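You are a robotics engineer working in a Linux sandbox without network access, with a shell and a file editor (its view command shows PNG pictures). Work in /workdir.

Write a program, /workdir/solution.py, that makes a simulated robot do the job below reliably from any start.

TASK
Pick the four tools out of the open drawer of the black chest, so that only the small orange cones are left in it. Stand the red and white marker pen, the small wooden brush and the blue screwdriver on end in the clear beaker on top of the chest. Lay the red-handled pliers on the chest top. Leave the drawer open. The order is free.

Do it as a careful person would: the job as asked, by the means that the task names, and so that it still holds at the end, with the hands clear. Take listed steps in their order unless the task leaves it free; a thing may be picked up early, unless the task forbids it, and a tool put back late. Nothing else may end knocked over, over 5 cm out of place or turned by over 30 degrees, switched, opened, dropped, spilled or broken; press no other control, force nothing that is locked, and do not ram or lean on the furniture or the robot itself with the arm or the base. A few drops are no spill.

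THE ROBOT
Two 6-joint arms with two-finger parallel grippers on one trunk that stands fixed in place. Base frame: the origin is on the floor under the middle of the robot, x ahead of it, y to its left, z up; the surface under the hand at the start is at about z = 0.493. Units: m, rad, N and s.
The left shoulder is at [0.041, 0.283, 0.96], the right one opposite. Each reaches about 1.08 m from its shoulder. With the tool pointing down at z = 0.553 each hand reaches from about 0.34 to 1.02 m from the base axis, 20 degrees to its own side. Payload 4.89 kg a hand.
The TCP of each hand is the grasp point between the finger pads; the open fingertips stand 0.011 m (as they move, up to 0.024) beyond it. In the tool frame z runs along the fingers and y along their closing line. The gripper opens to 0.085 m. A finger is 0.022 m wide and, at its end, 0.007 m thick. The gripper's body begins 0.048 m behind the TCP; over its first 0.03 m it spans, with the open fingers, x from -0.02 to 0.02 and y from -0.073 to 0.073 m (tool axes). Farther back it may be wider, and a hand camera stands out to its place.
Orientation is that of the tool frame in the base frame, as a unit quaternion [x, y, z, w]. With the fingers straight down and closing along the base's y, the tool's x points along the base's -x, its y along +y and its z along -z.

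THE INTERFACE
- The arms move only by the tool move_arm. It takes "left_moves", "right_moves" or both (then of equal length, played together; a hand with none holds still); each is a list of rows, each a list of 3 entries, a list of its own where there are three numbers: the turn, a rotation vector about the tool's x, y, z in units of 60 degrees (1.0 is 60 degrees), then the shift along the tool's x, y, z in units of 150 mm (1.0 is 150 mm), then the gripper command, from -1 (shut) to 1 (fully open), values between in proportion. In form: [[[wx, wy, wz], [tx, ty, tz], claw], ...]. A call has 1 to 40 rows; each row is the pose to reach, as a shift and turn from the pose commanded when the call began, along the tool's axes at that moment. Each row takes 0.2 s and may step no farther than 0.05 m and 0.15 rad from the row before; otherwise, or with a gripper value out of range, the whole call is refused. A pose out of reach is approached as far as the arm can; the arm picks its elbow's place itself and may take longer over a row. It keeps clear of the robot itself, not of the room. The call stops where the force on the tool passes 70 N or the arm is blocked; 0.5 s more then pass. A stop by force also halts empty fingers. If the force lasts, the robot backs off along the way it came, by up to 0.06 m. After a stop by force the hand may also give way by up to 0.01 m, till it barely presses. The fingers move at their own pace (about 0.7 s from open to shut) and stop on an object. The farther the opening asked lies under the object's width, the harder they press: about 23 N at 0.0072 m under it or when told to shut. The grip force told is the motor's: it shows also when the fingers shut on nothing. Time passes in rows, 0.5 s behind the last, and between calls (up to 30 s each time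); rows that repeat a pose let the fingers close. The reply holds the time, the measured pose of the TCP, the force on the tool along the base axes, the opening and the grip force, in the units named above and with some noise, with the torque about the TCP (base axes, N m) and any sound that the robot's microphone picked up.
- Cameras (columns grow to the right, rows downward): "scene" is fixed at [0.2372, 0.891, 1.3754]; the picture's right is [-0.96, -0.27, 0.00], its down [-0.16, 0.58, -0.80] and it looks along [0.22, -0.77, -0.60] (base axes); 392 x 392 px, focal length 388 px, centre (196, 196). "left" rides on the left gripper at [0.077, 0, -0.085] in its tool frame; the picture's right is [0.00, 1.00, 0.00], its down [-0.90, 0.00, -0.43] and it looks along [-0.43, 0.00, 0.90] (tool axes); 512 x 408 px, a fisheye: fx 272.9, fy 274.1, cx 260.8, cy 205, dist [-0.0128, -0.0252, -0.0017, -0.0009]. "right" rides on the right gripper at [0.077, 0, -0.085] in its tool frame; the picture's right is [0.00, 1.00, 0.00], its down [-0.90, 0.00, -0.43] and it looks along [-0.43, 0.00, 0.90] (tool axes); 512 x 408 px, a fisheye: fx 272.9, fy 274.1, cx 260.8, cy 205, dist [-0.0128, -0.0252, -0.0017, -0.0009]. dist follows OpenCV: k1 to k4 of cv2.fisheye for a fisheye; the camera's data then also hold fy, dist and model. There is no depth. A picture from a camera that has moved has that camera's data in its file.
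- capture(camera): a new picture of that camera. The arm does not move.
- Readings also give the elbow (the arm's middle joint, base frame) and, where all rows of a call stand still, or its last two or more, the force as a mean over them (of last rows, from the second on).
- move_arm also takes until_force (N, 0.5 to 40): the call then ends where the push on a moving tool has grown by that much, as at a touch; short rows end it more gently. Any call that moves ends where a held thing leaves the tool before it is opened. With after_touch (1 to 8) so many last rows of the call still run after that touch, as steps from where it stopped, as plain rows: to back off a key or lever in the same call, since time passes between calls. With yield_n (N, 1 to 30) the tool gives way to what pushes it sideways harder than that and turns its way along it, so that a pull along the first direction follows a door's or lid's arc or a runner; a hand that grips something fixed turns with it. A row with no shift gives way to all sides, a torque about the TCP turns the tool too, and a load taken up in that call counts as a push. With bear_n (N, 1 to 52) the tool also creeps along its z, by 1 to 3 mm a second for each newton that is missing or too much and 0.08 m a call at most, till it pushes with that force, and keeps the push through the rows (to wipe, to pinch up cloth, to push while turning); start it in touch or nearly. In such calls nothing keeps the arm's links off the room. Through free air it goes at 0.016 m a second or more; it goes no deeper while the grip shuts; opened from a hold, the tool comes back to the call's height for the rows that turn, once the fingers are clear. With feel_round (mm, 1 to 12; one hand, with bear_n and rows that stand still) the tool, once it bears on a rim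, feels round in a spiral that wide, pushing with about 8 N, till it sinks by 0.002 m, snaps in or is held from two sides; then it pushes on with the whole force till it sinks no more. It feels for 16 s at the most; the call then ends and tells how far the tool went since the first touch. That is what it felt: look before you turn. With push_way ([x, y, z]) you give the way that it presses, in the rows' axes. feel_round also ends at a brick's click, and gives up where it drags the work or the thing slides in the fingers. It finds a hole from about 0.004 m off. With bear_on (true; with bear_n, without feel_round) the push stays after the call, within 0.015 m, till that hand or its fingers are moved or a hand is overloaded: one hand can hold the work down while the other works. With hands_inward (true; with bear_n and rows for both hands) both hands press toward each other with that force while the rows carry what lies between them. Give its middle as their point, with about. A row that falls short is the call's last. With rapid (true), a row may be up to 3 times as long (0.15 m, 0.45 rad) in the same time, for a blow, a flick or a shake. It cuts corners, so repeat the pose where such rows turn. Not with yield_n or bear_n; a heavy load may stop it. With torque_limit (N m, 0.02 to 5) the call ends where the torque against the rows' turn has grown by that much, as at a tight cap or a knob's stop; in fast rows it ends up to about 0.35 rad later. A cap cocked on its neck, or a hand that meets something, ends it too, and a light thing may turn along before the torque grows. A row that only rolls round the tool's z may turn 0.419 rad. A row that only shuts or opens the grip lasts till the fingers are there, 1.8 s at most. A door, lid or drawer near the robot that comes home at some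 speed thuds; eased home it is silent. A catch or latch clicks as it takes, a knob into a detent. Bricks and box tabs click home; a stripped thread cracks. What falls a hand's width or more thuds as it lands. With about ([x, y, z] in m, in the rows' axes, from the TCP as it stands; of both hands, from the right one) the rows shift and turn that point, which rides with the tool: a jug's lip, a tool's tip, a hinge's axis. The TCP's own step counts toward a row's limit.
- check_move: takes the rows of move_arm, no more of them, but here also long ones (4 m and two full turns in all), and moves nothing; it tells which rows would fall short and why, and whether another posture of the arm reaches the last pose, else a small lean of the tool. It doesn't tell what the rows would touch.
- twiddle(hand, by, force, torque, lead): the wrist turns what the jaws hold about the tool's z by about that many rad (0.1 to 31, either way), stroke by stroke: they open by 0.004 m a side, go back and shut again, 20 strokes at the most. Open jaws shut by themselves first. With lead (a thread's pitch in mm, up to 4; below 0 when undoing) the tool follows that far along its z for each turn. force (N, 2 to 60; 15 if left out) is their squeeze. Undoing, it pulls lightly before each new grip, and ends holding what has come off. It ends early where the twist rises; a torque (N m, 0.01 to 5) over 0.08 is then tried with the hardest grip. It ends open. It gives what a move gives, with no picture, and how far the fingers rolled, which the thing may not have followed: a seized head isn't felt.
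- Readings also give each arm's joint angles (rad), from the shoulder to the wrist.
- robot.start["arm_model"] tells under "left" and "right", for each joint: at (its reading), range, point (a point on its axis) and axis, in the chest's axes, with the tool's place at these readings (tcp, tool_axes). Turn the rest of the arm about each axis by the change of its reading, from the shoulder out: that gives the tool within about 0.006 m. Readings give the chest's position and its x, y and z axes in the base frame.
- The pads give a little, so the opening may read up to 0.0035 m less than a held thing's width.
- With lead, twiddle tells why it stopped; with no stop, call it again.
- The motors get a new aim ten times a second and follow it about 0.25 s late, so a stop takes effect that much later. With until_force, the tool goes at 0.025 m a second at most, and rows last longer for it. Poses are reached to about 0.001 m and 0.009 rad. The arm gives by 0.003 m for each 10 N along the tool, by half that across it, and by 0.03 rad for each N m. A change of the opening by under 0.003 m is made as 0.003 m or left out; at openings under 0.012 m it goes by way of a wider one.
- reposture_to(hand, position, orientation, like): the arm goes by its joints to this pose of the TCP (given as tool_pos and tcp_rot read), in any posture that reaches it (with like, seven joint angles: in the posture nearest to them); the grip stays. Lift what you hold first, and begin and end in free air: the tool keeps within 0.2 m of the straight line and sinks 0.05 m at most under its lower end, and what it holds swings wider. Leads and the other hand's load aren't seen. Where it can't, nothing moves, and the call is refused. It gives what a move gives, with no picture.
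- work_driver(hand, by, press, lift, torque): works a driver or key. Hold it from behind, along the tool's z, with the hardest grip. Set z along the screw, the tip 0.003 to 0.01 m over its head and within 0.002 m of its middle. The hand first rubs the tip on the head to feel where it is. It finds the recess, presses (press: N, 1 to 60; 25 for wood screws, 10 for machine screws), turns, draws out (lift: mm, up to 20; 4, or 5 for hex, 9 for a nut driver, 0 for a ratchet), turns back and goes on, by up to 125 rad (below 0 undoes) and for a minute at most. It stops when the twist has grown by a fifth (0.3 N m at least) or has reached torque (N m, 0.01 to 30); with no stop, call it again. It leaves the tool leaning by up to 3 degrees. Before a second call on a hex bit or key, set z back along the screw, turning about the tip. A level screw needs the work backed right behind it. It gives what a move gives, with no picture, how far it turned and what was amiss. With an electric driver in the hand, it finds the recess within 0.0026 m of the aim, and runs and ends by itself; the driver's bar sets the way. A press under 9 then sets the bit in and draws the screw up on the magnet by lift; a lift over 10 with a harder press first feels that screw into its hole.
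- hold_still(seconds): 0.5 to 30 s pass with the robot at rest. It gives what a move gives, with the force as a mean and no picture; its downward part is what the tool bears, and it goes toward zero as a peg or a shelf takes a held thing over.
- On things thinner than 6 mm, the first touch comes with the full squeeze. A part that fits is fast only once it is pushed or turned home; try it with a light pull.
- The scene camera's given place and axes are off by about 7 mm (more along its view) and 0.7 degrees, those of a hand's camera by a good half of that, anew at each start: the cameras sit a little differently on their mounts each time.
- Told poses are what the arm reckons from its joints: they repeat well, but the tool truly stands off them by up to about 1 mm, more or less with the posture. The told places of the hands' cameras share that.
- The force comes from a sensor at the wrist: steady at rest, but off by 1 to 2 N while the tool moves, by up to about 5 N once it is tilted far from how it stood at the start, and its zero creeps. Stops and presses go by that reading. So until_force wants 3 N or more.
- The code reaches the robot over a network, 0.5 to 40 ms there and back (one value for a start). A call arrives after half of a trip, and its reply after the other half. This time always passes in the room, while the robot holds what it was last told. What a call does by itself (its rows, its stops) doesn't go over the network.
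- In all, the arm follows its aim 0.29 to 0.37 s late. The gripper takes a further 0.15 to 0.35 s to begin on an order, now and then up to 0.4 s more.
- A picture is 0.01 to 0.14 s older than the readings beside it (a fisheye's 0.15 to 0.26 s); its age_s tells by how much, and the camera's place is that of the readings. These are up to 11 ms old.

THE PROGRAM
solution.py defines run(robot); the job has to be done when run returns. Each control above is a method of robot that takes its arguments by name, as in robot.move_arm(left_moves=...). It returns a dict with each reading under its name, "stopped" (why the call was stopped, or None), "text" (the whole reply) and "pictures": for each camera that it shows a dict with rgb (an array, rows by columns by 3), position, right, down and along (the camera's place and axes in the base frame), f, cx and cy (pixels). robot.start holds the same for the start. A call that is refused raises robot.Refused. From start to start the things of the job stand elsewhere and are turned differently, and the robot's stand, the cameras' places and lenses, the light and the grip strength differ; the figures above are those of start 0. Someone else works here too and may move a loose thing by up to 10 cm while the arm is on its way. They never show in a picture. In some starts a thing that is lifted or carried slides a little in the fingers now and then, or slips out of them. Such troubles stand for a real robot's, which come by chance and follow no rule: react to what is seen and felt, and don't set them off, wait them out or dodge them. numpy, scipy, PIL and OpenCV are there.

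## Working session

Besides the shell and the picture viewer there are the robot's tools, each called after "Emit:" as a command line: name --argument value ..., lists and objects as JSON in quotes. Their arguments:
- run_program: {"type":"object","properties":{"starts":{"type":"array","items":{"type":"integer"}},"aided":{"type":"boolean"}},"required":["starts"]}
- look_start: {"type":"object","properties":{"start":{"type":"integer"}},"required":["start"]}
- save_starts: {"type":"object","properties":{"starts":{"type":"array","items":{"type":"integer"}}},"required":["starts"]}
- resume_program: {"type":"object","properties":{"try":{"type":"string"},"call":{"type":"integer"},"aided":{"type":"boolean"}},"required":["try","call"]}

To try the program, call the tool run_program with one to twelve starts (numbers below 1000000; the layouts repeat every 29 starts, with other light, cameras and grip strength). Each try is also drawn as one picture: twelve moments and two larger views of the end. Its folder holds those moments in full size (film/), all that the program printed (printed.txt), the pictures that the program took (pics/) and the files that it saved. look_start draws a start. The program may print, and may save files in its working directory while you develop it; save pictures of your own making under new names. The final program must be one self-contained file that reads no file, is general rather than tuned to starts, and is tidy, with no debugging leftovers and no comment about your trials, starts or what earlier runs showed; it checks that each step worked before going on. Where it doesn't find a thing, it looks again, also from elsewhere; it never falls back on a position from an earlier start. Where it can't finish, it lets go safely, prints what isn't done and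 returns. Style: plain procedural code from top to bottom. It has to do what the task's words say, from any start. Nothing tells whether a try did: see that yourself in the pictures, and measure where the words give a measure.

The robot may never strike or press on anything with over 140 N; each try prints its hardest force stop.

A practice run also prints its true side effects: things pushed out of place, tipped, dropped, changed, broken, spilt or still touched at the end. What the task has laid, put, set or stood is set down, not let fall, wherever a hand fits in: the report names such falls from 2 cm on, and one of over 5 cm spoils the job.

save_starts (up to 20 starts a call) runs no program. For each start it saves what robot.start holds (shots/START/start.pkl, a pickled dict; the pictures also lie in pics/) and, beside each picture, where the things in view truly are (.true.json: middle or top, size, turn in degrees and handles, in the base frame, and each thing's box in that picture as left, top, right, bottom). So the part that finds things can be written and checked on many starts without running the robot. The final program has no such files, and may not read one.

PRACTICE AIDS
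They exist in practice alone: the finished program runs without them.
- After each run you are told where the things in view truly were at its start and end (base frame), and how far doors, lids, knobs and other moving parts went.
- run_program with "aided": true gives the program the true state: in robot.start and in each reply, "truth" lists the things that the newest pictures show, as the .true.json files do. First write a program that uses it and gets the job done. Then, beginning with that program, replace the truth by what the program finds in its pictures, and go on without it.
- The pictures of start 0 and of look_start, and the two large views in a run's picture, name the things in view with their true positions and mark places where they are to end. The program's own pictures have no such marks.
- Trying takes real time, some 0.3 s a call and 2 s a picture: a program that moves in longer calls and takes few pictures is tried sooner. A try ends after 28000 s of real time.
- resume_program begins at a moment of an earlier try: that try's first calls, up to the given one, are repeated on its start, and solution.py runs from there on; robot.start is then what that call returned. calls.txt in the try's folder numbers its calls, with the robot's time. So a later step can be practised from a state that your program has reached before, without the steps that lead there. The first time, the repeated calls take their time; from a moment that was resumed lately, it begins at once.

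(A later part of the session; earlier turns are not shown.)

```bash
cd /workdir && cat parts/1_head.py parts/1z_log.py parts/2_arm.py
```

```text
"""Clear four tools out of an open drawer: three stand in a beaker, the pliers lie on the chest top.

The program finds the chest, calibrates the hand cameras on the cones, and then works on one tool at a
time: look, plan against a model of the hand and the furniture, act, and check by grip and by sight.
"""
import functools
import itertools
from types import SimpleNamespace as Record

import cv2
import numpy as np
from scipy import fft
from scipy.ndimage import map_coordinates
from scipy.optimize import least_squares, minimize
from scipy.spatial.transform import Rotation

UP = np.array([0.0, 0.0, 1.0])
HANDS = ("right", "left")
CELL = 0.001
GLARE = 0.004  # by so much the white drawer looks wider than it is from the start pose

# The furniture, in m. Its frame has the origin under the middle of the chest top and x into the chest.
FLOOR, TOP = 0.493, 0.820
WALL_TOP, PANEL_TOP, OPENING_TOP = 0.602, 0.634, 0.638
CHEST_FRONT, DRAWER_SIDE, DRAWER_DEPTH, DRAWER_WALL = -0.215, 0.593, 0.352, 0.016
ROOM_BOXES = [
    ((-0.217, -0.650, 0.636), (0.220, 0.650, 0.800)),    # upper drawer
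    ((-0.228, -0.650, 0.795), (0.220, 0.650, 0.805)),    # edge of the chest top
    ((-0.259, -0.095, 0.700), (-0.210, 0.095, 0.735)),   # upper drawer's handle
    ((-0.245, -1.200, 0.000), (0.260, -0.662, 1.115)),   # cabinet
    ((0.030, -0.268, 0.940), (0.130, 0.720, 1.560)),     # monitor
    ((-0.035, -0.025, 0.800), (0.200, 0.460, 0.832)),    # monitor's foot
    ((0.230, -2.000, 0.000), (0.400, 2.000, 2.500)),     # wall behind
    ((-2.000, 0.700, 0.000), (0.400, 0.900, 2.500)),     # wall to the left
]
BEAKER_RADIUS, BEAKER_BORE, BEAKER_RIM, BEAKER_BOTTOM, STOOD_TOP = 0.0345, 0.032, 0.914, 0.824, 0.963

# The things seen from above, as strips (u0, v0, width0, u1, v1, width1, colour), in mm, with u along the
# thing. Colours are relative to the white drawer floor.
RED, STEEL, WHITE = (0.88, 0.34, 0.34), (0.75, 0.88, 0.98), (1.22, 1.18, 1.10)
BLUE, WOOD, BLACK, ORANGE = (0.22, 0.52, 0.92), (0.68, 0.54, 0.44), (0.28, 0.25, 0.23), (1.05, 0.42, 0.28)
PLIERS_HALF = [(-85, 20.5, 12, -45, 20, 13, RED), (-45, 20, 13, -10, 17.5, 13, RED),
               (-10, 17.5, 13, 17, 14, 14, RED), (17, 13, 9, 33, 7, 9, STEEL)]
SHAPES = {
    "cone": [(-14, 0, 28, 14, 0, 28, ORANGE), (-6, 0, 12, 6, 0, 12, (1.0, 0.58, 0.46))],
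    "pliers": PLIERS_HALF + [(a, -b, c, d, -e, f, g) for a, b, c, d, e, f, g in PLIERS_HALF]
    + [(33, 0, 24, 66, 0, 24, STEEL), (66, 0, 24, 86, 0, 9, STEEL)],
    "marker": [(-69, 0, 16, -61, 0, 16, RED), (-61, 0, 16, 17, 0, 16, WHITE), (17, 0, 18.5, 68, 0, 18.5, RED)],
    "screwdriver": [(-69, 0, 12, -45, 0, 12.5, BLUE), (-45, 0, 12.5, -4, 0, 8.5, BLUE), (-4, 0, 8.5, 18, 0, 12, BLUE),
                    (18, 0, 12, 32, 0, 12, (0.25, 0.42, 0.68)), (32, 0, 12, 53, 0, 11, (0.38, 0.58, 0.92)),
                    (53, 0, 7, 60, 0, 5, (1.2, 1.1, 1.0)), (60, 0, 2, 69, 0, 2, (0.8, 0.75, 0.7))],
    "brush": [(-65, 0, 3.5, -20, 0, 8, WOOD), (-20, 0, 8, 24, 0, 7, WOOD), (24, 0, 10, 44, 0, 12, (0.65, 0.8, 0.9)),
              (44, 0, 12, 65, 0, 14, BLACK)],
}
COLOURED_MIDDLE = {"pliers": -34, "marker": 42, "screwdriver": -8}
TOP_LEVEL, WHITE_LEVEL = -0.3, 150  # what the bare top counts as, and the pixel value of white in pictures of it
# The stretch of each rod (u in mm) that shows through the beaker's wall, and its tint: log(R / G), log(G / B).
TINTS = {"marker": (20, 66, (0.95, 0.05)), "screwdriver": (-66, 20, (-0.7, -0.7)), "brush": (-45, 22, (0.38, 0.45))}
COLOUR_EDGES = {"marker": (-69, -61, 17, 68), "screwdriver": (-69, 53), "brush": (-65, 24, 44, 65)}
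COLOUR_AXES = np.float32([[0.33, 1.4, 0.0], [0.33, -1.4, 1.2], [0.33, 0.0, -1.2]])
THICKNESS = {"cone": 0.005, "pliers": 0.017, "marker": 0.018, "screwdriver": 0.012, "brush": 0.008}
CONE_HEIGHT, PLIERS_PIVOT = 0.039, 0.049
LEAST_SCORE = {FLOOR: {"cone": 0.8, "pliers": 0.7, "marker": 0.72, "screwdriver": 0.75, "brush": 0.76},
               TOP: {"cone": 0.9, "pliers": 0.72, "marker": 0.77, "screwdriver": 0.72, "brush": 0.75}}
# Where to take each tool (u in m): anywhere that carries it, and near the end that stays up in the beaker.
CARRY_SPOTS = {"pliers": (0.005, -0.015), "marker": (0.0, -0.025, -0.05, 0.04, 0.055),
               "screwdriver": (0.02, -0.03, 0.04, -0.048), "brush": (0.005, -0.018, 0.034, -0.04)}
STAND_SPOTS = {"marker": (-0.054,), "screwdriver": (-0.050,), "brush": (0.054,)}
DRAW_SPOTS = {"marker": (0.0, -0.03), "screwdriver": (0.02, -0.045), "brush": (0.034, -0.015)}
TOOLS = ("pliers", "marker", "brush", "screwdriver")

# The arms and hands.
UPPER_ARM, FOREARM, WRIST_OFFSET, WRIST_LINK, HAND_LENGTH = 0.425, 0.392, 0.134, 0.100, 0.242
FULL_OPENING, FINGER_HALF_WIDTH = 0.085, 0.011
FINGER_GAP = 0.0006
CAMERA_PLACE = np.array([0.077, 0.0, -0.085])
CAMERA_AXES = np.array([[0.0, -0.903, -0.430], [1.0, 0.0, 0.0], [0.0, -0.430, 0.903]])

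world = Record()


class Trouble(Exception):
    """A step did not work out; the caller looks again and tries anew."""


# ---------------------------------------------------------------- geometry

def unit(v):
    return v / np.maximum(np.linalg.norm(v, axis=-1, keepdims=True), 1e-12)


def heading(yaw):
    return np.stack([np.cos(yaw), np.sin(yaw), np.zeros_like(yaw)], -1)


def angle_between(one, other):
    return np.abs((one - other + np.pi) % (2 * np.pi) - np.pi)


def turn(axis, angle):
    return Rotation.from_rotvec(np.asarray(axis, float) * angle).as_matrix()


def orient(yaw, pitch=0.0):
    """Hand with its camera side toward yaw, the fingers swung from straight down toward that side by pitch."""
    side = heading(np.asarray(yaw, float))
    x, z = side * np.cos(pitch) + UP * np.sin(pitch), side * np.sin(pitch) - UP * np.cos(pitch)
    return np.stack([x, np.cross(z, x), z], -1)


def from_chest(points, chest=None):
    x, y, yaw, _ = world.chest if chest is None else chest
    return np.asarray(points, float) @ turn(UP, yaw).T + [x, y, 0.0]


def to_chest(points):
    x, y, yaw, _ = world.chest
    return (np.asarray(points, float) - [x, y, 0.0]) @ turn(UP, yaw)


def drawer_span():
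    """The inner faces of the drawer's front and back wall, along the chest's x."""
    front = world.chest[3] + DRAWER_WALL
    return front, front + DRAWER_DEPTH


def extent(surface):
    """The low and high corner of the drawer's floor or of the chest top, in the chest's frame."""
    front, back = drawer_span()
    return np.array([(front, -DRAWER_SIDE), (back, DRAWER_SIDE)] if surface == FLOOR else [(-0.22, -0.64), (0.2, 0.64)])


def project(picture, points):
    """Pixels of base-frame points; those outside the lens's field land far off the picture."""
    local = (np.asarray(points, float) - picture.position) @ picture.axes
    radius = np.maximum(np.hypot(local[..., 0], local[..., 1]), 1e-9)
    angle = np.arctan2(radius, local[..., 2])
    k1, k2, k3, k4 = picture.dist
    square = angle * angle
    bent = angle * (1 + square * (k1 + square * (k2 + square * (k3 + square * k4))))
    scale = np.where(angle < 1.02, bent, 100.0) / radius
    return local[..., :2] * scale[..., None] * picture.focal + picture.centre


def log(*words):
    with open("log.txt", "a") as file:
        print(*words, file=file)


def truth_note(hand, reply):
    import json
    grip = world.held.get(hand)
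    place, frame = pose_of(hand)
    with open("snaps.jsonl", "a") as file:
        print(json.dumps(dict(hand=hand, opening=opening_of(hand), place=place.tolist(), frame=frame.tolist(), truth=reply.get("truth"),
              chest=world.chest.tolist(), beaker=None if world.beaker is None else world.beaker.tolist(), stood=world.stood, time=reply.get("time"),
              grip=grip and [grip.name, grip.spot, grip.facing, round(np.degrees(grip.pitch))]), default=str), file=file)
    for t in reply.get("truth") or []:
        if grip and grip.name in t["name"]:
            d = (np.array(t["centre"]) - place) @ frame - grip.middle
            across = np.cross([0, 1, 0], grip.along)
            return f"inhand along {d @ grip.along * 1000:.0f} y {d[1] * 1000:.0f} across {d @ across * 1000:.0f} tilt {t['tilt']}"
    return ""


# ---------------------------------------------------------------- the arm's shape and its clearance

def finger_reach(opening):
    """How far the fingertips stand beyond the TCP; they swing on links."""
    return np.sqrt(0.0575 ** 2 - (opening / 2 - 0.0057) ** 2) - 0.033


@functools.lru_cache(maxsize=256)
def hand_spheres(opening):
    """The hand as spheres (x, y, z, radius) in the tool frame, and how many of the first are finger pads."""
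    half, tip = opening / 2, finger_reach(opening)
    pads, rest = [], []
    for side in (-1, 1):
        pads += [(x, side * (half + 0.0035), tip - 0.0035, 0.0036) for x in (-0.008, -0.003, 0.003, 0.008)]
        pads += [(x, side * (half + 0.006), tip - back, 0.0064)
                 for x in (-0.005, 0.005) for back in (0.010, 0.020, 0.031)]
        joint = np.array([half + 0.022, tip - 0.046])
        crank = np.array([0.059, -0.062 - 0.27 * opening])
        for y, z in np.linspace(joint, crank, 5):
            rest += [(x, side * y, z, 0.009) for x in (-0.006, 0.006)]
        for y, z in np.linspace([half + 0.008, tip - 0.044], [0.013, -0.070], 3):
            rest += [(x, side * y, z, 0.008) for x in (-0.012, 0.012)]
    rest += [(0.0, y, -0.068, 0.021) for y in (-0.02, 0.0, 0.02)]
    rest += [(0.027 * np.cos(a), 0.027 * np.sin(a), -0.100, 0.012) for a in np.arange(8) * np.pi / 4]
    rest += [(0.0, 0.0, -back, 0.040) for back in np.arange(0.125, 0.20, 0.018)]
    rest += [(0.0, 0.0, -back, 0.044) for back in (0.215, 0.24, 0.262)]
    rest += [(-0.044, y, -back, 0.014) for y in (-0.008, 0.008) for back in (0.086, 0.110)]
    rest += [(0.050, 0.0, -0.110, 0.013), (0.080, 0.0, -0.095, 0.024)]
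    return np.array(pads + rest), len(pads)


def wrist_frame(hand, places, pointing):
    """For TCP places and finger directions: the wrist's middle, the arm plane's normal, the wrist link's way."""
    wrist = places - HAND_LENGTH * pointing
    out = wrist - world.base[hand]
    offset = WRIST_OFFSET if hand == "right" else -WRIST_OFFSET
    swing = np.arctan2(out[:, 1], out[:, 0]) - np.arcsin(offset / np.maximum(np.hypot(out[:, 0], out[:, 1]), 0.14))
    normal = np.stack([-np.sin(swing), np.cos(swing), 0 * swing], 1)
    return wrist, normal, unit(np.cross(pointing, normal)), offset


def twist_of(hand, places, frames):
    """The angle of the last joint."""
    _, _, link, _ = wrist_frame(hand, places, frames[:, :, 2])
    return np.arctan2((link * frames[:, :, 1]).sum(1), -(link * frames[:, :, 0]).sum(1))


def frames_of(hand, places, pointing, twist):
    _, _, link, _ = wrist_frame(hand, places, pointing)
    x = -link * np.cos(twist)[:, None] - np.cross(pointing, link) * np.sin(twist)[:, None]
    return np.stack([x, np.cross(pointing, x), pointing], 2)


def posture(hand, places, frames):
    """Whether the arm reaches each pose with its elbow up, and its links as sphere middles and radii."""
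    pointing, base = frames[:, :, 2], world.base[hand]
    wrist, normal, link, offset = wrist_frame(hand, places, pointing)
    ahead = np.cross(normal, UP)
    knee = wrist - WRIST_LINK * link
    forearm_end = knee - offset * normal
    out, rise = ((forearm_end - base) * ahead).sum(1), forearm_end[:, 2] - base[2]
    cosine = (out ** 2 + rise ** 2 - UPPER_ARM ** 2 - FOREARM ** 2) / (2 * UPPER_ARM * FOREARM)
    bend = np.arccos(np.clip(cosine, -1, 1))
    lift = np.arctan2(out, rise) - np.arctan2(FOREARM * np.sin(bend), UPPER_ARM + FOREARM * np.cos(bend))
    nod = lift + bend + np.arctan2(link[:, 2], (link * ahead).sum(1))
    elbow = base + UPPER_ARM * (np.sin(lift)[:, None] * ahead + np.cos(lift)[:, None] * UP)
    reached = ((bend > 0.25) & (bend < 2.7) & (lift < 1.85) & (nod > -1.0) & (nod < 4.2) & (out > 0.15)
               & (np.abs((normal * pointing).sum(1)) < 0.92) & (np.abs(twist_of(hand, places, frames)) < 2.95))
    links = [(wrist, knee, 3, 0.050), (knee, forearm_end, 4, 0.068), (forearm_end, elbow, 9, 0.056),
             (elbow, elbow + offset * normal, 3, 0.065)]
    middles = np.concatenate([np.linspace(a, b, n, axis=1) for a, b, n, _ in links], 1)
    return reached, middles, np.concatenate([np.full(n, r) for _, _, n, r in links])


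@functools.lru_cache(maxsize=None)
def outline(name):
    """A thing as a chain of discs (u, v, radius) in m."""
    discs = []
    for u0, v0, w0, u1, v1, w1, _ in SHAPES[name]:
        inset = min((w0 + w1) / 8, (u1 - u0) / 2)
        discs += list(np.linspace((u0 + inset, v0, w0 / 2), (u1 - inset, v1, w1 / 2), 2 + int((u1 - u0) / 12)))
    return np.array(discs) / 1000


def splay(u, v, spread):
    """How far a point of the pliers' handles moves outward when they stand open by this slope."""
    return np.sign(v) * spread * np.maximum(PLIERS_PIVOT - u, 0)


def lay_out(thing, points):
    """Base-frame places of points (u, v) of a lying thing, at its middle height."""
    u, v = np.asarray(points, float)[..., :1], np.asarray(points, float)[..., 1:2]
    return thing.place + u * heading(thing.yaw) + (v + splay(u, v, thing.spread)) * heading(thing.yaw + np.pi / 2)


def posts(without=()):
    """The loose things as upright cylinders (x, y, radius, top)."""
    rows = [(9.0, 9.0, 0.0, 0.0)]
    for cone in world.cones:
        rows += [(*cone.place[:2], 0.021, FLOOR + 0.005), (*cone.place[:2], 0.012, FLOOR + CONE_HEIGHT)]
    for name, thing in world.lying.items():
        if name not in without:
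            discs = outline(name)
            top = thing.place[2] + THICKNESS[name] / 2
            rows += [(x, y, r, top) for (x, y, _), r in zip(lay_out(thing, discs), discs[:, 2])]
    if world.beaker is not None and "beaker" not in without:
        rows.append((*world.beaker[:2], 0.048, STOOD_TOP))
    return np.array(rows)


def furniture():
    """Boxes (low corner, high corner) in the chest's frame. The first two are the surfaces that things lie on."""
    front, back = drawer_span()
    side, wall = DRAWER_SIDE, DRAWER_WALL
    return np.array([
        ((front, -side, 0.0), (back, side, FLOOR)),
        ((-0.226, -0.65, 0.80), (0.22, 0.65, TOP)),
        ((front - wall - 0.019, -0.65, 0.0), (front - wall, 0.65, PANEL_TOP)),
        ((front - wall, -side, 0.0), (front, side, WALL_TOP)),
        ((back, -side, 0.0), (0.22, side, OPENING_TOP)),
        ((front - wall, -side - wall, 0.0), (back, -side, WALL_TOP)),
        ((front - wall, side, 0.0), (back, side + wall, WALL_TOP)),
    ] + ROOM_BOXES)


def box_gaps(points, boxes):
    beyond = np.maximum(boxes[:, 0] - points[..., None, :], points[..., None, :] - boxes[:, 1])
    return np.linalg.norm(np.maximum(beyond, 0), axis=-1) + np.minimum(beyond.max(-1), 0)


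def post_gaps(points, columns):
    aside = np.hypot(points[..., 0, None] - columns[:, 0], points[..., 1, None] - columns[:, 1]) - columns[:, 2]
    above = points[..., 2, None] - columns[:, 3]
    return np.hypot(np.maximum(aside, 0), np.maximum(above, 0)) + np.minimum(np.maximum(aside, above), 0)


def parking(hand):
    """The pose, high up and aside, in which a hand waits while the other works."""
    base = world.base[hand]
    return np.array([base[0] + 0.40, base[1] * 1.15, base[2] + 0.2]), orient(np.pi)


def clearance(hand, places, frames, opening, without=(), load=None, touching=False):
    """The least gap between the arm (with its load's spheres) and all else, for each pose; -1 if out of reach.

    With touching, the finger pads and the load may meet the surface under them."""
    places, frames = np.reshape(places, (-1, 3)), np.reshape(frames, (-1, 3, 3))
    spheres, low = hand_spheres(opening)
    if load is not None:
        spheres, low = np.vstack([load, spheres]), low + len(load)
    boxes, columns = furniture().astype(np.float32), posts(without).astype(np.float32)
    other = HANDS[hand == "right"]
    other_place, other_frame = parking(other)
    _, other_links, _ = posture(other, other_place[None], other_frame[None])
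    other_arm = np.vstack([other_links[0], other_place - np.outer([0.0, 0.08, 0.16], other_frame[:, 2])])
    reached, links, link_radii = posture(hand, places, frames)
    result = np.full(len(places), -1.0)
    radii = np.concatenate([spheres[:, 3], link_radii])
    for chunk in np.array_split(np.flatnonzero(reached), 1 + reached.sum() // 200):
        parts = places[chunk, None] + spheres[:, :3] @ frames[chunk].transpose(0, 2, 1)
        points = np.concatenate([parts, links[chunk]], 1)
        gaps = box_gaps(to_chest(points).astype(np.float32), boxes)
        if touching:
            gaps[:, :low, :2] = 1.0
        gaps = np.minimum(gaps.min(2), post_gaps(points.astype(np.float32), columns).min(2))
        outer = np.concatenate([parts[:, -1:], places[chunk, None], links[chunk]], 1)
        to_other = np.linalg.norm(outer[:, :, None] - other_arm, axis=-1).min((1, 2)) - 0.16
        to_self = np.linalg.norm(outer[:, :2, None] - links[chunk, None, 6:16], axis=-1).min((1, 2)) - 0.09
        result[chunk] = np.minimum((gaps - radii).min(1), np.minimum(to_other, to_self))
    return result


# ---------------------------------------------------------------- moving

def pose_of(hand):
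    return np.array(world.reading[hand + "_tool_pos"]), Rotation.from_quat(world.reading[hand + "_tcp_rot"]).as_matrix()


def opening_of(hand):
    return world.reading[hand + "_gripper_width"]


def bulk_of(hand):
    """The hand's present opening, and the spheres of what it holds or None."""
    held = world.held.get(hand)
    return round(max(opening_of(hand), world.asked[hand]), 3), held.spheres if held else None


def follow(hand, places, frames, **options):
    """Send the poses as rows. Returns why the robot stopped early, or None."""
    claw = float(np.clip(2 * world.asked[hand] / FULL_OPENING - 1, -1, 1))
    first = 0
    while first < len(places):
        here, frame = pose_of(hand)
        rows = []
        for place, goal in zip(places[first:first + 40], frames[first:first + 40]):
            swing = Rotation.from_matrix(frame.T @ goal).as_rotvec()
            if rows and np.linalg.norm(swing) > 2.8:
                break
            rows.append([(swing / (np.pi / 3)).tolist(), ((place - here) @ frame / 0.15).tolist(), claw])
        first += len(rows)
        world.reading = world.robot.move_arm(**{hand + "_moves": rows}, **options)
        log('   ', hand, len(rows), options, 't', round(world.reading['time']), np.round(pose_of(hand)[0], 4), np.round(world.reading[hand + '_ft_force'], 1), round(opening_of(hand), 4), str(world.reading['stopped'])[:200 if 'changed by as much' not in str(world.reading['stopped']) else 18])
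        if world.reading["stopped"]:
            if hand in world.held and "left the tool" in world.reading["stopped"]:
                world.held[hand].slipped = True
            return world.reading["stopped"]
        if np.linalg.norm(pose_of(hand)[0] - places[first - 1]) > 0.008:
            return "fell short"
    return None


def stretch(hand, start, end, step, turn_step):
    """Poses along a straight line, with the last joint turning evenly; start and end are (place, pointing, twist)."""
    angle = np.arccos(np.clip(start[1] @ end[1], -1, 1)) + abs(end[2] - start[2])
    count = int(np.ceil(max(np.linalg.norm(end[0] - start[0]) / step, angle / turn_step, 1e-6)))
    share = np.arange(1, count + 1) / count
    places = start[0] + np.outer(share, end[0] - start[0])
    pointing = unit(start[1] + np.outer(share, end[1] - start[1]))
    return places, frames_of(hand, places, pointing, start[2] + share * (end[2] - start[2]))


def route(hand, stations, step, turn_step):
    legs = [stretch(hand, a, b, step, turn_step) for a, b in zip(stations, stations[1:])]
    return np.vstack([leg[0] for leg in legs]), np.vstack([leg[1] for leg in legs])


def station(hand, place, frame):
    return np.asarray(place, float), frame[:, 2], twist_of(hand, np.reshape(place, (1, 3)), frame[None])[0]


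def slide(hand, place, frame=None, step=0.01, **options):
    """A short straight move in rows of the given length."""
    here, own = pose_of(hand)
    swing = Rotation.from_matrix(own.T @ (own if frame is None else frame)).as_rotvec()
    count = int(np.ceil(max(np.linalg.norm(place - here) / step, np.linalg.norm(swing) / min(8 * step, 0.1), 1e-6)))
    share = np.arange(1, count + 1) / count
    frames = own @ Rotation.from_rotvec(np.outer(share, swing)).as_matrix()
    return follow(hand, here + np.outer(share, place - here), frames, **options)


def set_opening(hand, opening):
    world.asked[hand] = opening
    place, frame = pose_of(hand)
    return follow(hand, [place] * 4, [frame] * 4)


def ways_between(start, end):
    """Lists of stations from start to end: straight, or by way of higher places and the lane over the drawer."""
    def raised(stop, height, in_lane, upright):
        local = to_chest(stop[0])
        place = from_chest([drawer_span()[0] + 0.14 if in_lane else local[0], local[1], max(height, local[2])])
        return place, -UP if upright else stop[1], stop[2]

    yield [start, end]
    for height in (0.56, 0.60, 0.68, 0.76, 0.88, 1.0, 1.08, 1.2):
        for lanes in itertools.product((False, True), repeat=2):
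            for upright in (False, True):
                yield [start, raised(start, height, lanes[0], upright), raised(end, height, lanes[1], upright), end]
            leave, arrive = raised(start, height, lanes[0], False), raised(end, height, lanes[1], False)
            yield [start, leave, (leave[0], end[1], end[2]), arrive, end]
            yield [start, leave, (arrive[0], start[1], start[2]), arrive, end]
            corner = from_chest([to_chest(arrive[0])[0], to_chest(leave[0])[1], arrive[0][2]])
            yield [start, leave, (corner, end[1], end[2]), arrive, end]


def carrying_risk(points):
    """A cost for a load's way over the cones, beside the furniture, or low near the beaker."""
    local = to_chest(points)
    risky = (local[:, 0] < drawer_span()[0] + 0.03) | (np.abs(local[:, 1]) > DRAWER_SIDE)
    for cone in world.cones:
        risky |= np.linalg.norm(points[:, :2] - cone.place[:2], axis=1) < 0.06 + 0.15 * (points[:, 2] - FLOOR)
    risky |= (np.linalg.norm(points[:, :2] - world.beaker[:2], axis=1) < 0.15) & (points[:, 2] < STOOD_TOP)
    return 0.1 * risky.sum()


def plan_travel(hand, place, frame):
    """The shortest way that keeps well clear, or None. Near its ends it may be as tight as they are."""
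    opening, load = bulk_of(hand)
    here, own = pose_of(hand)
    start, end = station(hand, here, own), station(hand, place, frame)
    ends = clearance(hand, [here, place], [own, frame], opening, load=load)
    if ends[1] < 0:
        return None
    ways = []
    for stations in ways_between(start, end):
        places, frames = route(hand, stations, 0.025, 0.15)
        cost = 0.025 * len(places)
        if load is not None:
            cost += np.mean([carrying_risk(places + frames @ point) for point in load[[0, -1], :3]])
        ways.append((cost, stations, places, frames))
    ways.sort(key=lambda way: way[0])
    for margin in (0.025, 0.010):
        for _, stations, places, frames in ways:
            needed = np.minimum.reduce([np.full(len(places), margin),
                                        max(ends[0], 0) - 0.002 + 0.1 * np.linalg.norm(places - here, axis=1),
                                        ends[1] - 0.002 + 0.1 * np.linalg.norm(places - place, axis=1)])
            needed[:3] = np.minimum(needed[:3], ends[0] - 0.002)
            if (clearance(hand, places[::4], frames[::4], opening, load=load) >= needed[::4]).all() \
                    and (clearance(hand, places, frames, opening, load=load) >= needed).all():
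                return stations
    return None


def hover(places, frames):
    return places + 0.03 * UP - 0.06 * frames[..., 2]


def back_off(hand):
    place, frame = pose_of(hand)
    if slide(hand, hover(place, frame), step=0.005, until_force=8):
        slide(hand, pose_of(hand)[0] - 0.06 * frame[:, 2], step=0.005, until_force=8)


def travel(hand, place, frame, opening=None):
    """Go to a pose through free air; the fingers narrow before the way or widen after it."""
    if opening is not None and opening < world.asked[hand] - 0.002:
        set_opening(hand, opening)
    stations = plan_travel(hand, place, frame)
    if stations is None and -0.5 < clearance(hand, *pose_of(hand), bulk_of(hand)[0], load=bulk_of(hand)[1])[0] < 0.005:
        back_off(hand)
        stations = plan_travel(hand, place, frame)
    if stations is None:
        raise Trouble(f"no free way for the {hand} hand")
    steps = np.array((0.02, 0.07) if hand in world.held else (0.03, 0.09))
    _, frames = route(hand, stations, *steps)
    fastest_turn = np.linalg.norm(np.diff(frames, axis=0), axis=(1, 2)).max(initial=0.01) / np.sqrt(2)
    stopped = follow(hand, *route(hand, stations, *steps * min(0.13 / fastest_turn, 1)))
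    if stopped:
        raise Trouble(f"the {hand} hand stopped on its way: {stopped}")
    if opening is not None and opening > world.asked[hand] + 0.002:
        set_opening(hand, opening)


def park(hand):
    if np.linalg.norm(pose_of(hand)[0] - parking(hand)[0]) > 0.02:
        travel(hand, *parking(hand))


def park_both():
    for hand in sorted(HANDS, key=lambda hand: hand != world.active):
        park(hand)


def bring(hand, place, frame, opening=None):
    park(HANDS[hand == "right"])
    world.active = hand
    travel(hand, place, frame, opening)
```

```bash
cd /workdir && cat parts/3_see.py parts/3b_things.py
```

```text
# ---------------------------------------------------------------- seeing

def as_picture(hand, data, opening):
    """A hand's picture with its camera, and a mask of the pixels that the hand and its load leave clear."""
    picture = Record(hand=hand, rgb=data["rgb"], dist=data["dist"], told_position=np.array(data["position"]),
                     told_axes=np.stack([data["right"], data["down"], data["along"]], 1),
                     focal=np.array([data["f"], data["fy"]]), centre=np.array([data["cx"], data["cy"]]))
    remount(picture, world.mount[hand])
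    spheres, _ = hand_spheres(round(opening, 3))
    fingers = uncovered(picture, spheres[spheres[:, 2] > -0.07], 4 if world.mount[hand].any() else 12)
    load = uncovered(picture, world.held[hand].spheres if hand in world.held else np.zeros((0, 4)), 6)
    picture.clear = np.pad((np.minimum.accumulate(fingers) & load)[3:-3, 3:-3], 3)
    return picture


def uncovered(picture, spheres, margin):
    """Which pixels lie more than a margin away from these spheres of the tool frame."""
    points = picture.told_position + (spheres[:, :3] - CAMERA_PLACE) @ CAMERA_AXES @ picture.told_axes.T
    radii = margin + 1.1 * picture.focal[0] * spheres[:, 3] / np.linalg.norm(points - picture.position, axis=1)
    mask = np.ones(picture.rgb.shape[:2], np.uint8)
    for (column, row), radius in zip(project(picture, points), radii):
        cv2.circle(mask, (int(column), int(row)), int(radius), 0, -1)
    return mask


def remount(picture, mount):
    """Apply the camera's mounting error (a shift and a turn in its own axes) to its told pose."""
    picture.position = picture.told_position + picture.told_axes @ mount[:3]
    picture.axes = picture.told_axes @ turn(mount[3:], 1.0)
    return picture


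def snap(hand):
    """A picture from a hand at rest; pictures lag behind the readings."""
    world.reading = world.robot.hold_still(seconds=0.5)
    reply = world.robot.capture(camera=hand)
    log('    snap', hand, round(opening_of(hand), 4), truth_note(hand, reply))
    return as_picture(hand, reply["pictures"][hand], opening_of(hand))


def in_view(picture, pixels):
    cells = np.clip(pixels, 0, np.array(picture.clear.shape[::-1]) - 1).astype(int)
    return picture.clear[cells[..., 1], cells[..., 0]] > 0


def sample(image, pixels):
    return map_coordinates(image, [pixels[..., 1], pixels[..., 0]], order=1, mode="nearest")


def chest_contrast(chest, pictures, gap):
    """How well the borders of the white drawer lie on edges in the pictures: front, back and sides."""
    along, across = np.linspace(-0.58, 0.58, 40), np.linspace(chest[3] + 0.02, CHEST_FRONT - 0.06, 12)
    total = np.zeros(3)
    for picture in pictures:
        before_panel = picture.position[0] < chest[0] + chest[3]
        edges = [(0, [(chest[3], y, PANEL_TOP if before_panel else WALL_TOP) for y in along], (gap, 0, 0)),
                 (1, [(CHEST_FRONT + GLARE, y, OPENING_TOP) for y in along], (-gap, 0, 0))]
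        edges += [(2, [(x, side * (DRAWER_SIDE + DRAWER_WALL), WALL_TOP) for x in across], (0, -side * gap, 0))
                  for side in (-1, 1)]
        for kind, points, inward in edges:
            pixels = project(picture, from_chest([np.add(points, inward), np.subtract(points, inward)], chest))
            inside, outside = sample(picture.whiteness, pixels)
            seen = in_view(picture, pixels).all(0)
            total[kind] += (np.tanh(inside - outside) * seen).mean()
    return total


def find_chest(pictures, guess=None):
    """The chest's x, y and yaw, and where the drawer's front panel is along the chest's x."""
    for picture in pictures:
        picture.whiteness = np.log(cv2.GaussianBlur(picture.rgb.astype(np.float32), (0, 0), 0.8).min(2) + 12)
    if guess is None:
        pulled_out = CHEST_FRONT - 0.322
        grid = [(x, y, 0.0, pulled_out) for x in np.arange(0.7, 1.3, 0.01) for y in (0.0, 0.3)]
        guess = max(grid, key=lambda chest: chest_contrast(chest, pictures, 0.012)[:2].prod()
                    * (chest_contrast(chest, pictures, 0.012)[0] > 0))
        grid = [(guess[0], y, 0.0, pulled_out) for y in np.arange(-0.3, 0.7, 0.006)]
        guess = max(grid, key=lambda chest: chest_contrast(chest, pictures, 0.012).sum())
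    for gap in (0.010, 0.004):
        simplex = np.vstack([guess, guess + np.eye(4) * gap])
        guess = minimize(lambda chest: -chest_contrast(chest, pictures, gap).sum(), guess, method="Nelder-Mead",
                         options=dict(initial_simplex=simplex, xatol=2e-4, fatol=1e-3)).x
    return guess, chest_contrast(guess, pictures, 0.010)


def plan_view(picture, height, low, high):
    """The picture laid flat on a level plane at 1 mm a cell, rows along the chest's x; and which cells it sees."""
    local = np.stack(np.meshgrid(np.arange(low[0], high[0], CELL), np.arange(low[1], high[1], CELL), height,
                                 indexing="ij"), -1)[:, :, 0]
    pixels = project(picture, from_chest(local)).astype(np.float32)
    image = cv2.remap(picture.rgb, pixels[..., 0], pixels[..., 1], cv2.INTER_LINEAR, borderMode=cv2.BORDER_REPLICATE)
    eye = to_chest(picture.position)
    rays = local[::4, ::4] - eye + 1e-9
    hidden = np.zeros(rays.shape[:2], bool)
    for corner, far_corner in furniture()[2:]:
        a, b = (corner - eye) / rays, (far_corner - eye) / rays
        enters, leaves = np.minimum(a, b).max(-1), np.maximum(a, b).min(-1)
        hidden |= (enters < leaves) & (leaves > 0) & (enters < 1 - 0.03 / (eye[2] - height))
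    hidden = hidden.repeat(4, 0).repeat(4, 1)[:len(image), :image.shape[1]]
    return image, in_view(picture, pixels) & ~hidden


def contrast_view(picture, surface):
    """A plan view of a surface: three layers of its difference from the bare surface, and one of what is seen."""
    eye, height = to_chest(picture.position), surface + 0.005
    sight, border = 1.4 * (eye[2] - surface), 0.03 if surface == FLOOR else 0.0
    low, high = extent(surface)
    low, high = np.maximum(low - border, (-9, eye[1] - sight)), np.minimum(high + border, (9, eye[1] + sight))
    image, seen = plan_view(picture, height, low, high)
    bare = cv2.medianBlur(image, 75).astype(np.float32)
    if surface == FLOOR:
        contrast = np.clip((image - bare) / (bare + 4), -1, 0.4)
    else:
        covered = np.clip(3 * np.linalg.norm((image - bare) / (bare + 30), axis=2, keepdims=True) - 0.4, 0, 1)
        light = WHITE_LEVEL + 0.7 * (bare - bare.min(2, keepdims=True))
        contrast = covered * (np.minimum(image / light, 1.15) - TOP_LEVEL)
        seen = seen.astype(np.uint8)
        for z in np.arange(TOP, min(STOOD_TOP, eye[2] - 0.03), 0.005):
            scale = (eye[2] - height) / (eye[2] - z)
            row, column = (eye[:2] + scale * (to_chest(world.beaker) - eye)[:2] - low) / CELL
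            cv2.circle(seen, (int(column), int(row)), int(scale * (0.037 if z < BEAKER_RIM else 0.05) / CELL), 0, -1)
    layers = np.dstack([contrast @ COLOUR_AXES, np.ones_like(seen)]) * seen[..., None]
    return Record(layers=layers.astype(np.float32), image=image, low=low, eye=eye, height=height, surface=surface)


@functools.lru_cache(maxsize=None)
def pattern_of(name, surface, yaw, spread, step):
    """A thing's contrast and its shadow's on a grid of step mm, and the weight of each cell.

    The marker's red rear band counts most, since it tells which way the marker lies."""
    half = (24 if name == "cone" else 96) // step
    x, y = np.mgrid[-half:half + 1, -half:half + 1] * step
    u, v = x * np.cos(yaw) + y * np.sin(yaw), y * np.cos(yaw) - x * np.sin(yaw)
    distances = []
    for u0, v0, w0, u1, v1, w1, _ in SHAPES[name]:
        share = np.clip((u - u0) / (u1 - u0), 0, 1)
        middle = v0 + share * (v1 - v0) + splay(u * CELL, v0, spread) / CELL
        aside = np.abs(v - middle) - (w0 + share * (w1 - w0)) / 2
        distances.append(np.maximum(aside, np.maximum(u0 - u, u - u1)))
    outside = np.maximum(np.min(distances, 0), 0)
    bare = 1.0 if surface == FLOOR else TOP_LEVEL
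    contrast = np.dstack([-9 * max(bare, 0) * THICKNESS[name] * np.exp(-outside / 6) * (outside < 6)] * 3)
    for strip, distance in zip(SHAPES[name], distances):
        contrast += np.clip(0.5 - distance / 2, 0, 1)[..., None] * (np.array(strip[6]) - bare - contrast)
    weight = (outside < 6) * (np.interp(u, (-58, -54), (2.5, 0.28)) if name == "marker" else 1)
    return (contrast @ COLOUR_AXES).astype(np.float32), weight.astype(np.float32), u, v


def rough_matches(name, view, count):
    """The best few (row, column, yaw, spread) at which a thing's pattern fits a contrast view."""
    step = 3
    layers = cv2.GaussianBlur(view.layers, (0, 0), 1.0)[::step, ::step]
    rows, columns = layers.shape[:2]
    half = len(pattern_of(name, view.surface, 0.0, 0.0, step)[0]) // 2
    size = [fft.next_fast_len(n + 2 * half, True) for n in (rows, columns)]
    spectra = fft.rfft2([*layers.transpose(2, 0, 1), (layers[..., :3] ** 2).sum(2)], size)
    yaws = np.radians(np.arange(0, 90, 22.5) if name == "cone" else np.arange(0, 360, 6))
    variants = list(itertools.product(yaws, (0.0, 0.1, 0.2) if name == "pliers" else (0.0,)))
    scores = []
    for variant in variants:
        pattern, weight, _, _ = pattern_of(name, view.surface, *variant, step)
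        own = (pattern ** 2).sum(2) * weight
        kernels = np.float32([*pattern.transpose(2, 0, 1) * weight, 0.6 * own, weight])[:, ::-1, ::-1]
        products = spectra * fft.rfft2(kernels, size)
        sums = fft.irfft2([products[:3].sum(0), products[3:].sum(0)], size)[:, half:half + rows, half:half + columns]
        scores.append(2 * sums[0] / (sums[1] + 0.4 * own.sum()))
    best, which = np.max(scores, 0), np.argmax(scores, 0)
    matches = []
    while len(matches) < count and best.max() > 0.35:
        row, column = np.unravel_index(best.argmax(), best.shape)
        matches.append((row * step, column * step, *variants[which[row, column]]))
        cv2.circle(best, (int(column), int(row)), 30 // step, 0, -1)
    return matches


def grooves(view, row, column, yaw):
    """How strongly the grooves near the screwdriver's tip show if it lies at this cell and yaw."""
    cells = np.array([[row], [column]]) + np.outer(heading(yaw)[:2], np.arange(13, 38))
    return np.abs(np.diff(np.log(map_coordinates(view.image[..., 2], cells, float, order=1) + 10), 2)).mean()


def fine_match(name, view, guess):
    """Fit a thing's pattern closely, either way round.

    The score is 1 for a perfect likeness; the partial score leaves out what is not in view."""
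    pattern, weight, u, v = pattern_of(name, view.surface, 0.0, 0.0, 1)
    u, v, pattern, weight = u[weight > 0][None], v[weight > 0][None], pattern[weight > 0], weight[weight > 0]
    own = (pattern ** 2).sum(1) * weight

    def likeness(pose):
        row, column, yaw, spread = pose / scale
        aside = v + splay(u * CELL, v, spread * (name == "pliers")) / CELL
        there = cv2.remap(view.layers, np.float32(column + u * np.sin(yaw) + aside * np.cos(yaw)),
                          np.float32(row + u * np.cos(yaw) - aside * np.sin(yaw)), cv2.INTER_LINEAR)[0]
        contrast, seen = there[:, :3], there[:, 3]
        common, energy = 2 * weight @ (contrast * pattern).sum(1), weight @ (contrast ** 2).sum(1)
        return common / (energy + own.sum()) - 0.01 * abs(spread), common / (energy + own @ seen + 1e-3), seen.mean()

    scale = np.array([1, 1, 50, 80])
    firsts = [guess * scale]
    if name in COLOURED_MIDDLE:
        shift = 2 * COLOURED_MIDDLE[name] * heading(guess[2])
        firsts.append((guess + np.array([shift[0], shift[1], np.pi, 0.0])) * scale)
    fits = [minimize(lambda pose: -likeness(pose)[0], first, method="Nelder-Mead",
                     options=dict(initial_simplex=np.vstack([first, first + 2 * np.eye(4)]), xatol=0.05))
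            for first in firsts]
    best = fits[0].x if fits[0].fun < fits[-1].fun + 0.03 else fits[-1].x
    score, partial, seen = likeness(best)
    if name == "screwdriver":
        one, other = [grooves(view, *(fit.x / scale)[:3]) for fit in fits]
        best = fits[0].x if one > 2 * other else fits[1].x if other > 2 * one else best
    row, column, yaw, spread = best / scale
    ray = np.array([view.low[0] + row * CELL, view.low[1] + column * CELL, view.height]) - view.eye
    place = from_chest(view.eye + ray * (view.surface + THICKNESS[name] / 2 - view.eye[2]) / ray[2])
    return Record(name=name, place=place, yaw=yaw + world.chest[2], spread=max(spread, 0.0) * (name == "pliers"),
                  surface=view.surface, score=score, partial=partial, seen=seen, steepness=-unit(ray)[2])


def refit(view, thing):
    cell = (to_chest(thing.place)[:2] - view.low) / CELL
    return fine_match(thing.name, view, (*cell, thing.yaw - world.chest[2], thing.spread))


def displacement(thing, before):
    ends = [(-0.06, 0.0), (0.06, 0.0)]
    return np.linalg.norm(lay_out(thing, ends) - lay_out(before, ends), axis=1).max()


def overlap(one, other):
    discs, others = outline(one.name), outline(other.name)
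    apart = np.linalg.norm(lay_out(one, discs)[:, None] - lay_out(other, others), axis=2)
    return (apart < discs[:, 2, None] + others[:, 2] - 0.005).sum() > 2


def spot(view, expected=None):
    """The tools and cones that lie in a contrast view. A tool that is where it is expected may be partly hidden."""
    candidates = [fine_match(name, view, guess) for name in SHAPES if name not in world.done
                  for guess in rough_matches(name, view, 8 if name == "cone" else 3)]
    candidates = [thing for thing in candidates if thing.seen > 0.8]
    if expected:
        thing = refit(view, expected)
        if thing.seen > 0.7 and displacement(thing, expected) < 0.012:
            thing.score = thing.partial + 0.05
            candidates.append(thing)
    settled = world.cones + [world.lying[name] for name in world.done if name in world.lying]
    things = []
    for thing in sorted(candidates, key=lambda thing: 0.15 * (thing.name == "cone") - thing.score):
        others = things + (settled if thing.name != "cone" and thing.score < 0.85 else [])
        taken = any(overlap(thing, other) or thing.name == other.name != "cone" for other in others)
        if thing.score > LEAST_SCORE[view.surface][thing.name] and not taken:
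            things.append(thing)
    return things


def fit_mount(pictures, cones):
    """The camera's mounting error, and the cones' places, that make all its pictures of the cones agree."""
    sightings = []
    for picture in pictures:
        view = contrast_view(picture, FLOOR)
        for index, cone in enumerate(cones):
            seen = refit(view, cone)
            if seen.steepness > 0.85 and seen.score > 0.7 and seen.seen > 0.99:
                sightings.append((picture, index, project(picture, seen.place)))
    if len(sightings) < 10:
        return None
    first = np.concatenate([world.mount[pictures[0].hand]] + [cone.place[:2] for cone in cones])

    def misfit(values):
        for picture in pictures:
            remount(picture, values[:6])
        errors = [project(picture, [*values[6 + 2 * i:8 + 2 * i], cones[i].place[2]]) - pixel
                  for picture, i, pixel in sightings]
        return np.concatenate(errors + [values[:6] / np.repeat([0.006, 0.01], 3), (values - first)[6:] / 0.05])

    fit = least_squares(misfit, first, loss="soft_l1", f_scale=0.5, x_scale=0.003)
    error = np.median(np.abs(misfit(fit.x)[:2 * len(sightings)]))
    return Record(mount=fit.x[:6], places=fit.x[6:].reshape(-1, 2), error=error, count=len(sightings))


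def rim_scores(picture, low, high):
    """For each place on the chest top, how much a thin ring at the height of the beaker's rim stands out."""
    border = int(BEAKER_RADIUS / CELL) + 2
    image, seen = plan_view(picture, BEAKER_RIM, low - border * CELL, high + border * CELL)
    width = max(0.0011, 1.1 * np.linalg.norm(from_chest([*(low + high) / 2, BEAKER_RIM]) - picture.position)
                / picture.focal[0]) / CELL
    image = cv2.GaussianBlur(np.log(image.astype(np.float32) + 20), (0, 0), width)
    xx, xy, yy = [cv2.Sobel(image, -1, dx, dy) * seen[..., None] * width ** 2 for dx, dy in ((0, 2), (1, 1), (2, 0))]
    rows, columns = image.shape[0] - 2 * border, image.shape[1] - 2 * border
    total = np.zeros((rows, columns), np.float32)
    angles = np.linspace(0, np.pi, 32, endpoint=False)
    for angle in angles:
        c, s = float(np.cos(angle)), float(np.sin(angle))
        across, along = c * c * xx + 2 * c * s * xy + s * s * yy, s * s * xx - 2 * c * s * xy + c * c * yy
        ridge = np.tanh((np.abs(across) - 1.5 * np.abs(along)).mean(2) / 0.15)
        for side in (-BEAKER_RADIUS / CELL, BEAKER_RADIUS / CELL):
            shift = np.float32([[1, 0, -border - side * s], [0, 1, -border - side * c]])
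            total += cv2.warpAffine(ridge, shift, (columns, rows))
    return total / (2 * len(angles))


def body_scores(picture, low, high):
    """For each place on the chest top, how much the outline of a pale upright cylinder stands out."""
    centres = from_chest(np.stack(np.meshgrid(np.arange(low[0], high[0], 2 * CELL),
                                              np.arange(low[1], high[1], 2 * CELL), 0.0, indexing="ij"), -1))
    away = centres - picture.position
    flank = np.repeat(np.arccos(-np.minimum(BEAKER_RADIUS / np.hypot(away[..., 0], away[..., 1]), 0.9)), 6, 2)
    arc = np.linspace(-1, 1, 5) + 0 * flank[..., :1]
    outward = heading(np.arctan2(away[..., 1], away[..., 0]) + np.concatenate([flank, -flank, arc + np.pi, arc], 2))
    heights = np.concatenate([np.linspace(TOP + 0.006, BEAKER_RIM - 0.018, 6)] * 2 + [[TOP] * 5, [BEAKER_RIM] * 5])
    red = np.log(cv2.GaussianBlur(picture.rgb[..., 0].astype(np.float32), (0, 0), 0.8) + 20)
    inside, outside = [project(picture, centres + radius * outward + np.outer(heights, UP)) for radius in (0.03, 0.037)]
    seen = in_view(picture, inside) & in_view(picture, outside)
    steps = np.tanh((sample(red, inside) - sample(red, outside)) / 0.15) * seen
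    return (steps.sum(2) / np.maximum(seen.sum(2), 0.7 * len(heights))).astype(np.float32)


def spot_beaker(picture, middle, reach):
    """The middle of the beaker's rim within reach of a place, its score, and the best score elsewhere."""
    middle, (low, high) = to_chest(middle)[:2], extent(TOP)
    low, high = np.maximum(middle - reach, low + 0.015), np.minimum(middle + reach, high)
    scores = 0.5 * cv2.GaussianBlur(rim_scores(picture, low, high), (0, 0), 0.7)
    scores += 0.3 * cv2.resize(body_scores(picture, low, high), scores.shape[::-1])
    row, column = np.unravel_index(scores.argmax(), scores.shape)
    best = scores[row, column]
    cv2.circle(scores, (int(column), int(row)), 20, 0, -1)
    return from_chest([low[0] + row * CELL, low[1] + column * CELL, BEAKER_RIM]), best, scores.max()


def log_colours(picture):
    return np.log(cv2.GaussianBlur(picture.rgb.astype(np.float32), (0, 0), 0.8) + 10)


def spot_standing(picture, name):
    """How much a line of a rod's tint stands out in the beaker, and the side toward which it leans."""
    first, last, (red, yellow) = TINTS[name]
    tints = -np.diff(log_colours(picture))
    likeness = (tints @ [red, yellow] - 1.5 * np.abs(tints @ [yellow, -red])) / (red ** 2 + yellow ** 2)
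    grid = np.arange(-0.028, 0.029, 0.004)
    feet = [(x, y, BEAKER_BOTTOM) for x in grid for y in grid if np.hypot(x, y) < 0.029]
    feet, sides, ends = map(np.array, zip(*itertools.product(feet, np.radians(np.arange(0, 360, 5)), (1, -1))))
    ways = unit((BEAKER_BORE - THICKNESS[name] / 2) * heading(sides) + BEAKER_RIM * UP - feet)[:, None]
    lengths = (68 + np.outer(ends, np.linspace(first, last, 12))) / 1000
    points = world.beaker * [1, 1, 0] + feet[:, None] + ways * lengths[..., None]
    across = unit(np.cross(ways, points - picture.position)) * (THICKNESS[name] / 2 + 0.004)
    pixels = project(picture, [points, points + across, points - across])
    middle, left, right = sample(np.clip(likeness, 0, 1.3), pixels)
    scores = (np.minimum(middle - np.maximum(left, right), 0.5) * in_view(picture, pixels[0])).mean(1)
    return scores.max(), sides[scores.argmax()]


def spot_held(picture, grip):
    """How far a held rod has slid outward and swung about the pinch, by the edges between its colours."""
    slid, swung = [grid.ravel() for grid in np.meshgrid(np.arange(-0.02, 0.02, 0.0005), np.arange(-0.07, 0.31, 0.01))]
    ways = np.stack([np.cos(grip.pitch + swung), 0 * swung, np.sin(grip.pitch + swung)], 1)[:, None, None]
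    spots = np.add.outer(COLOUR_EDGES[grip.name], [-4, -2.5, -1, 1, 2.5, 4]) / 1000
    points = grip.contact + ways * np.add.outer(slid, grip.facing * (spots - grip.spot))[..., None]
    points += np.cross([0, 1, 0], ways) * 0.4 * THICKNESS[grip.name]
    place, frame = pose_of(grip.hand)
    pixels = project(picture, [place + (points + [0, y, 0]) @ frame.T for y in (-0.0015, 0.0, 0.0015)])
    colours = np.stack([sample(layer, pixels) for layer in log_colours(picture).transpose(2, 0, 1)], -1)
    steps = np.linalg.norm((colours[..., :3, :] - colours[..., 3:, :]).mean(-2) @ COLOUR_AXES, axis=-1).max(0)
    best = np.argmax(np.tanh(steps).sum(1) - 15 * np.abs(slid) - 0.85 * np.abs(swung))
    log('  seat', round(slid[best] * 1000), round(np.degrees(swung[best])))
    return slid[best], swung[best]
```

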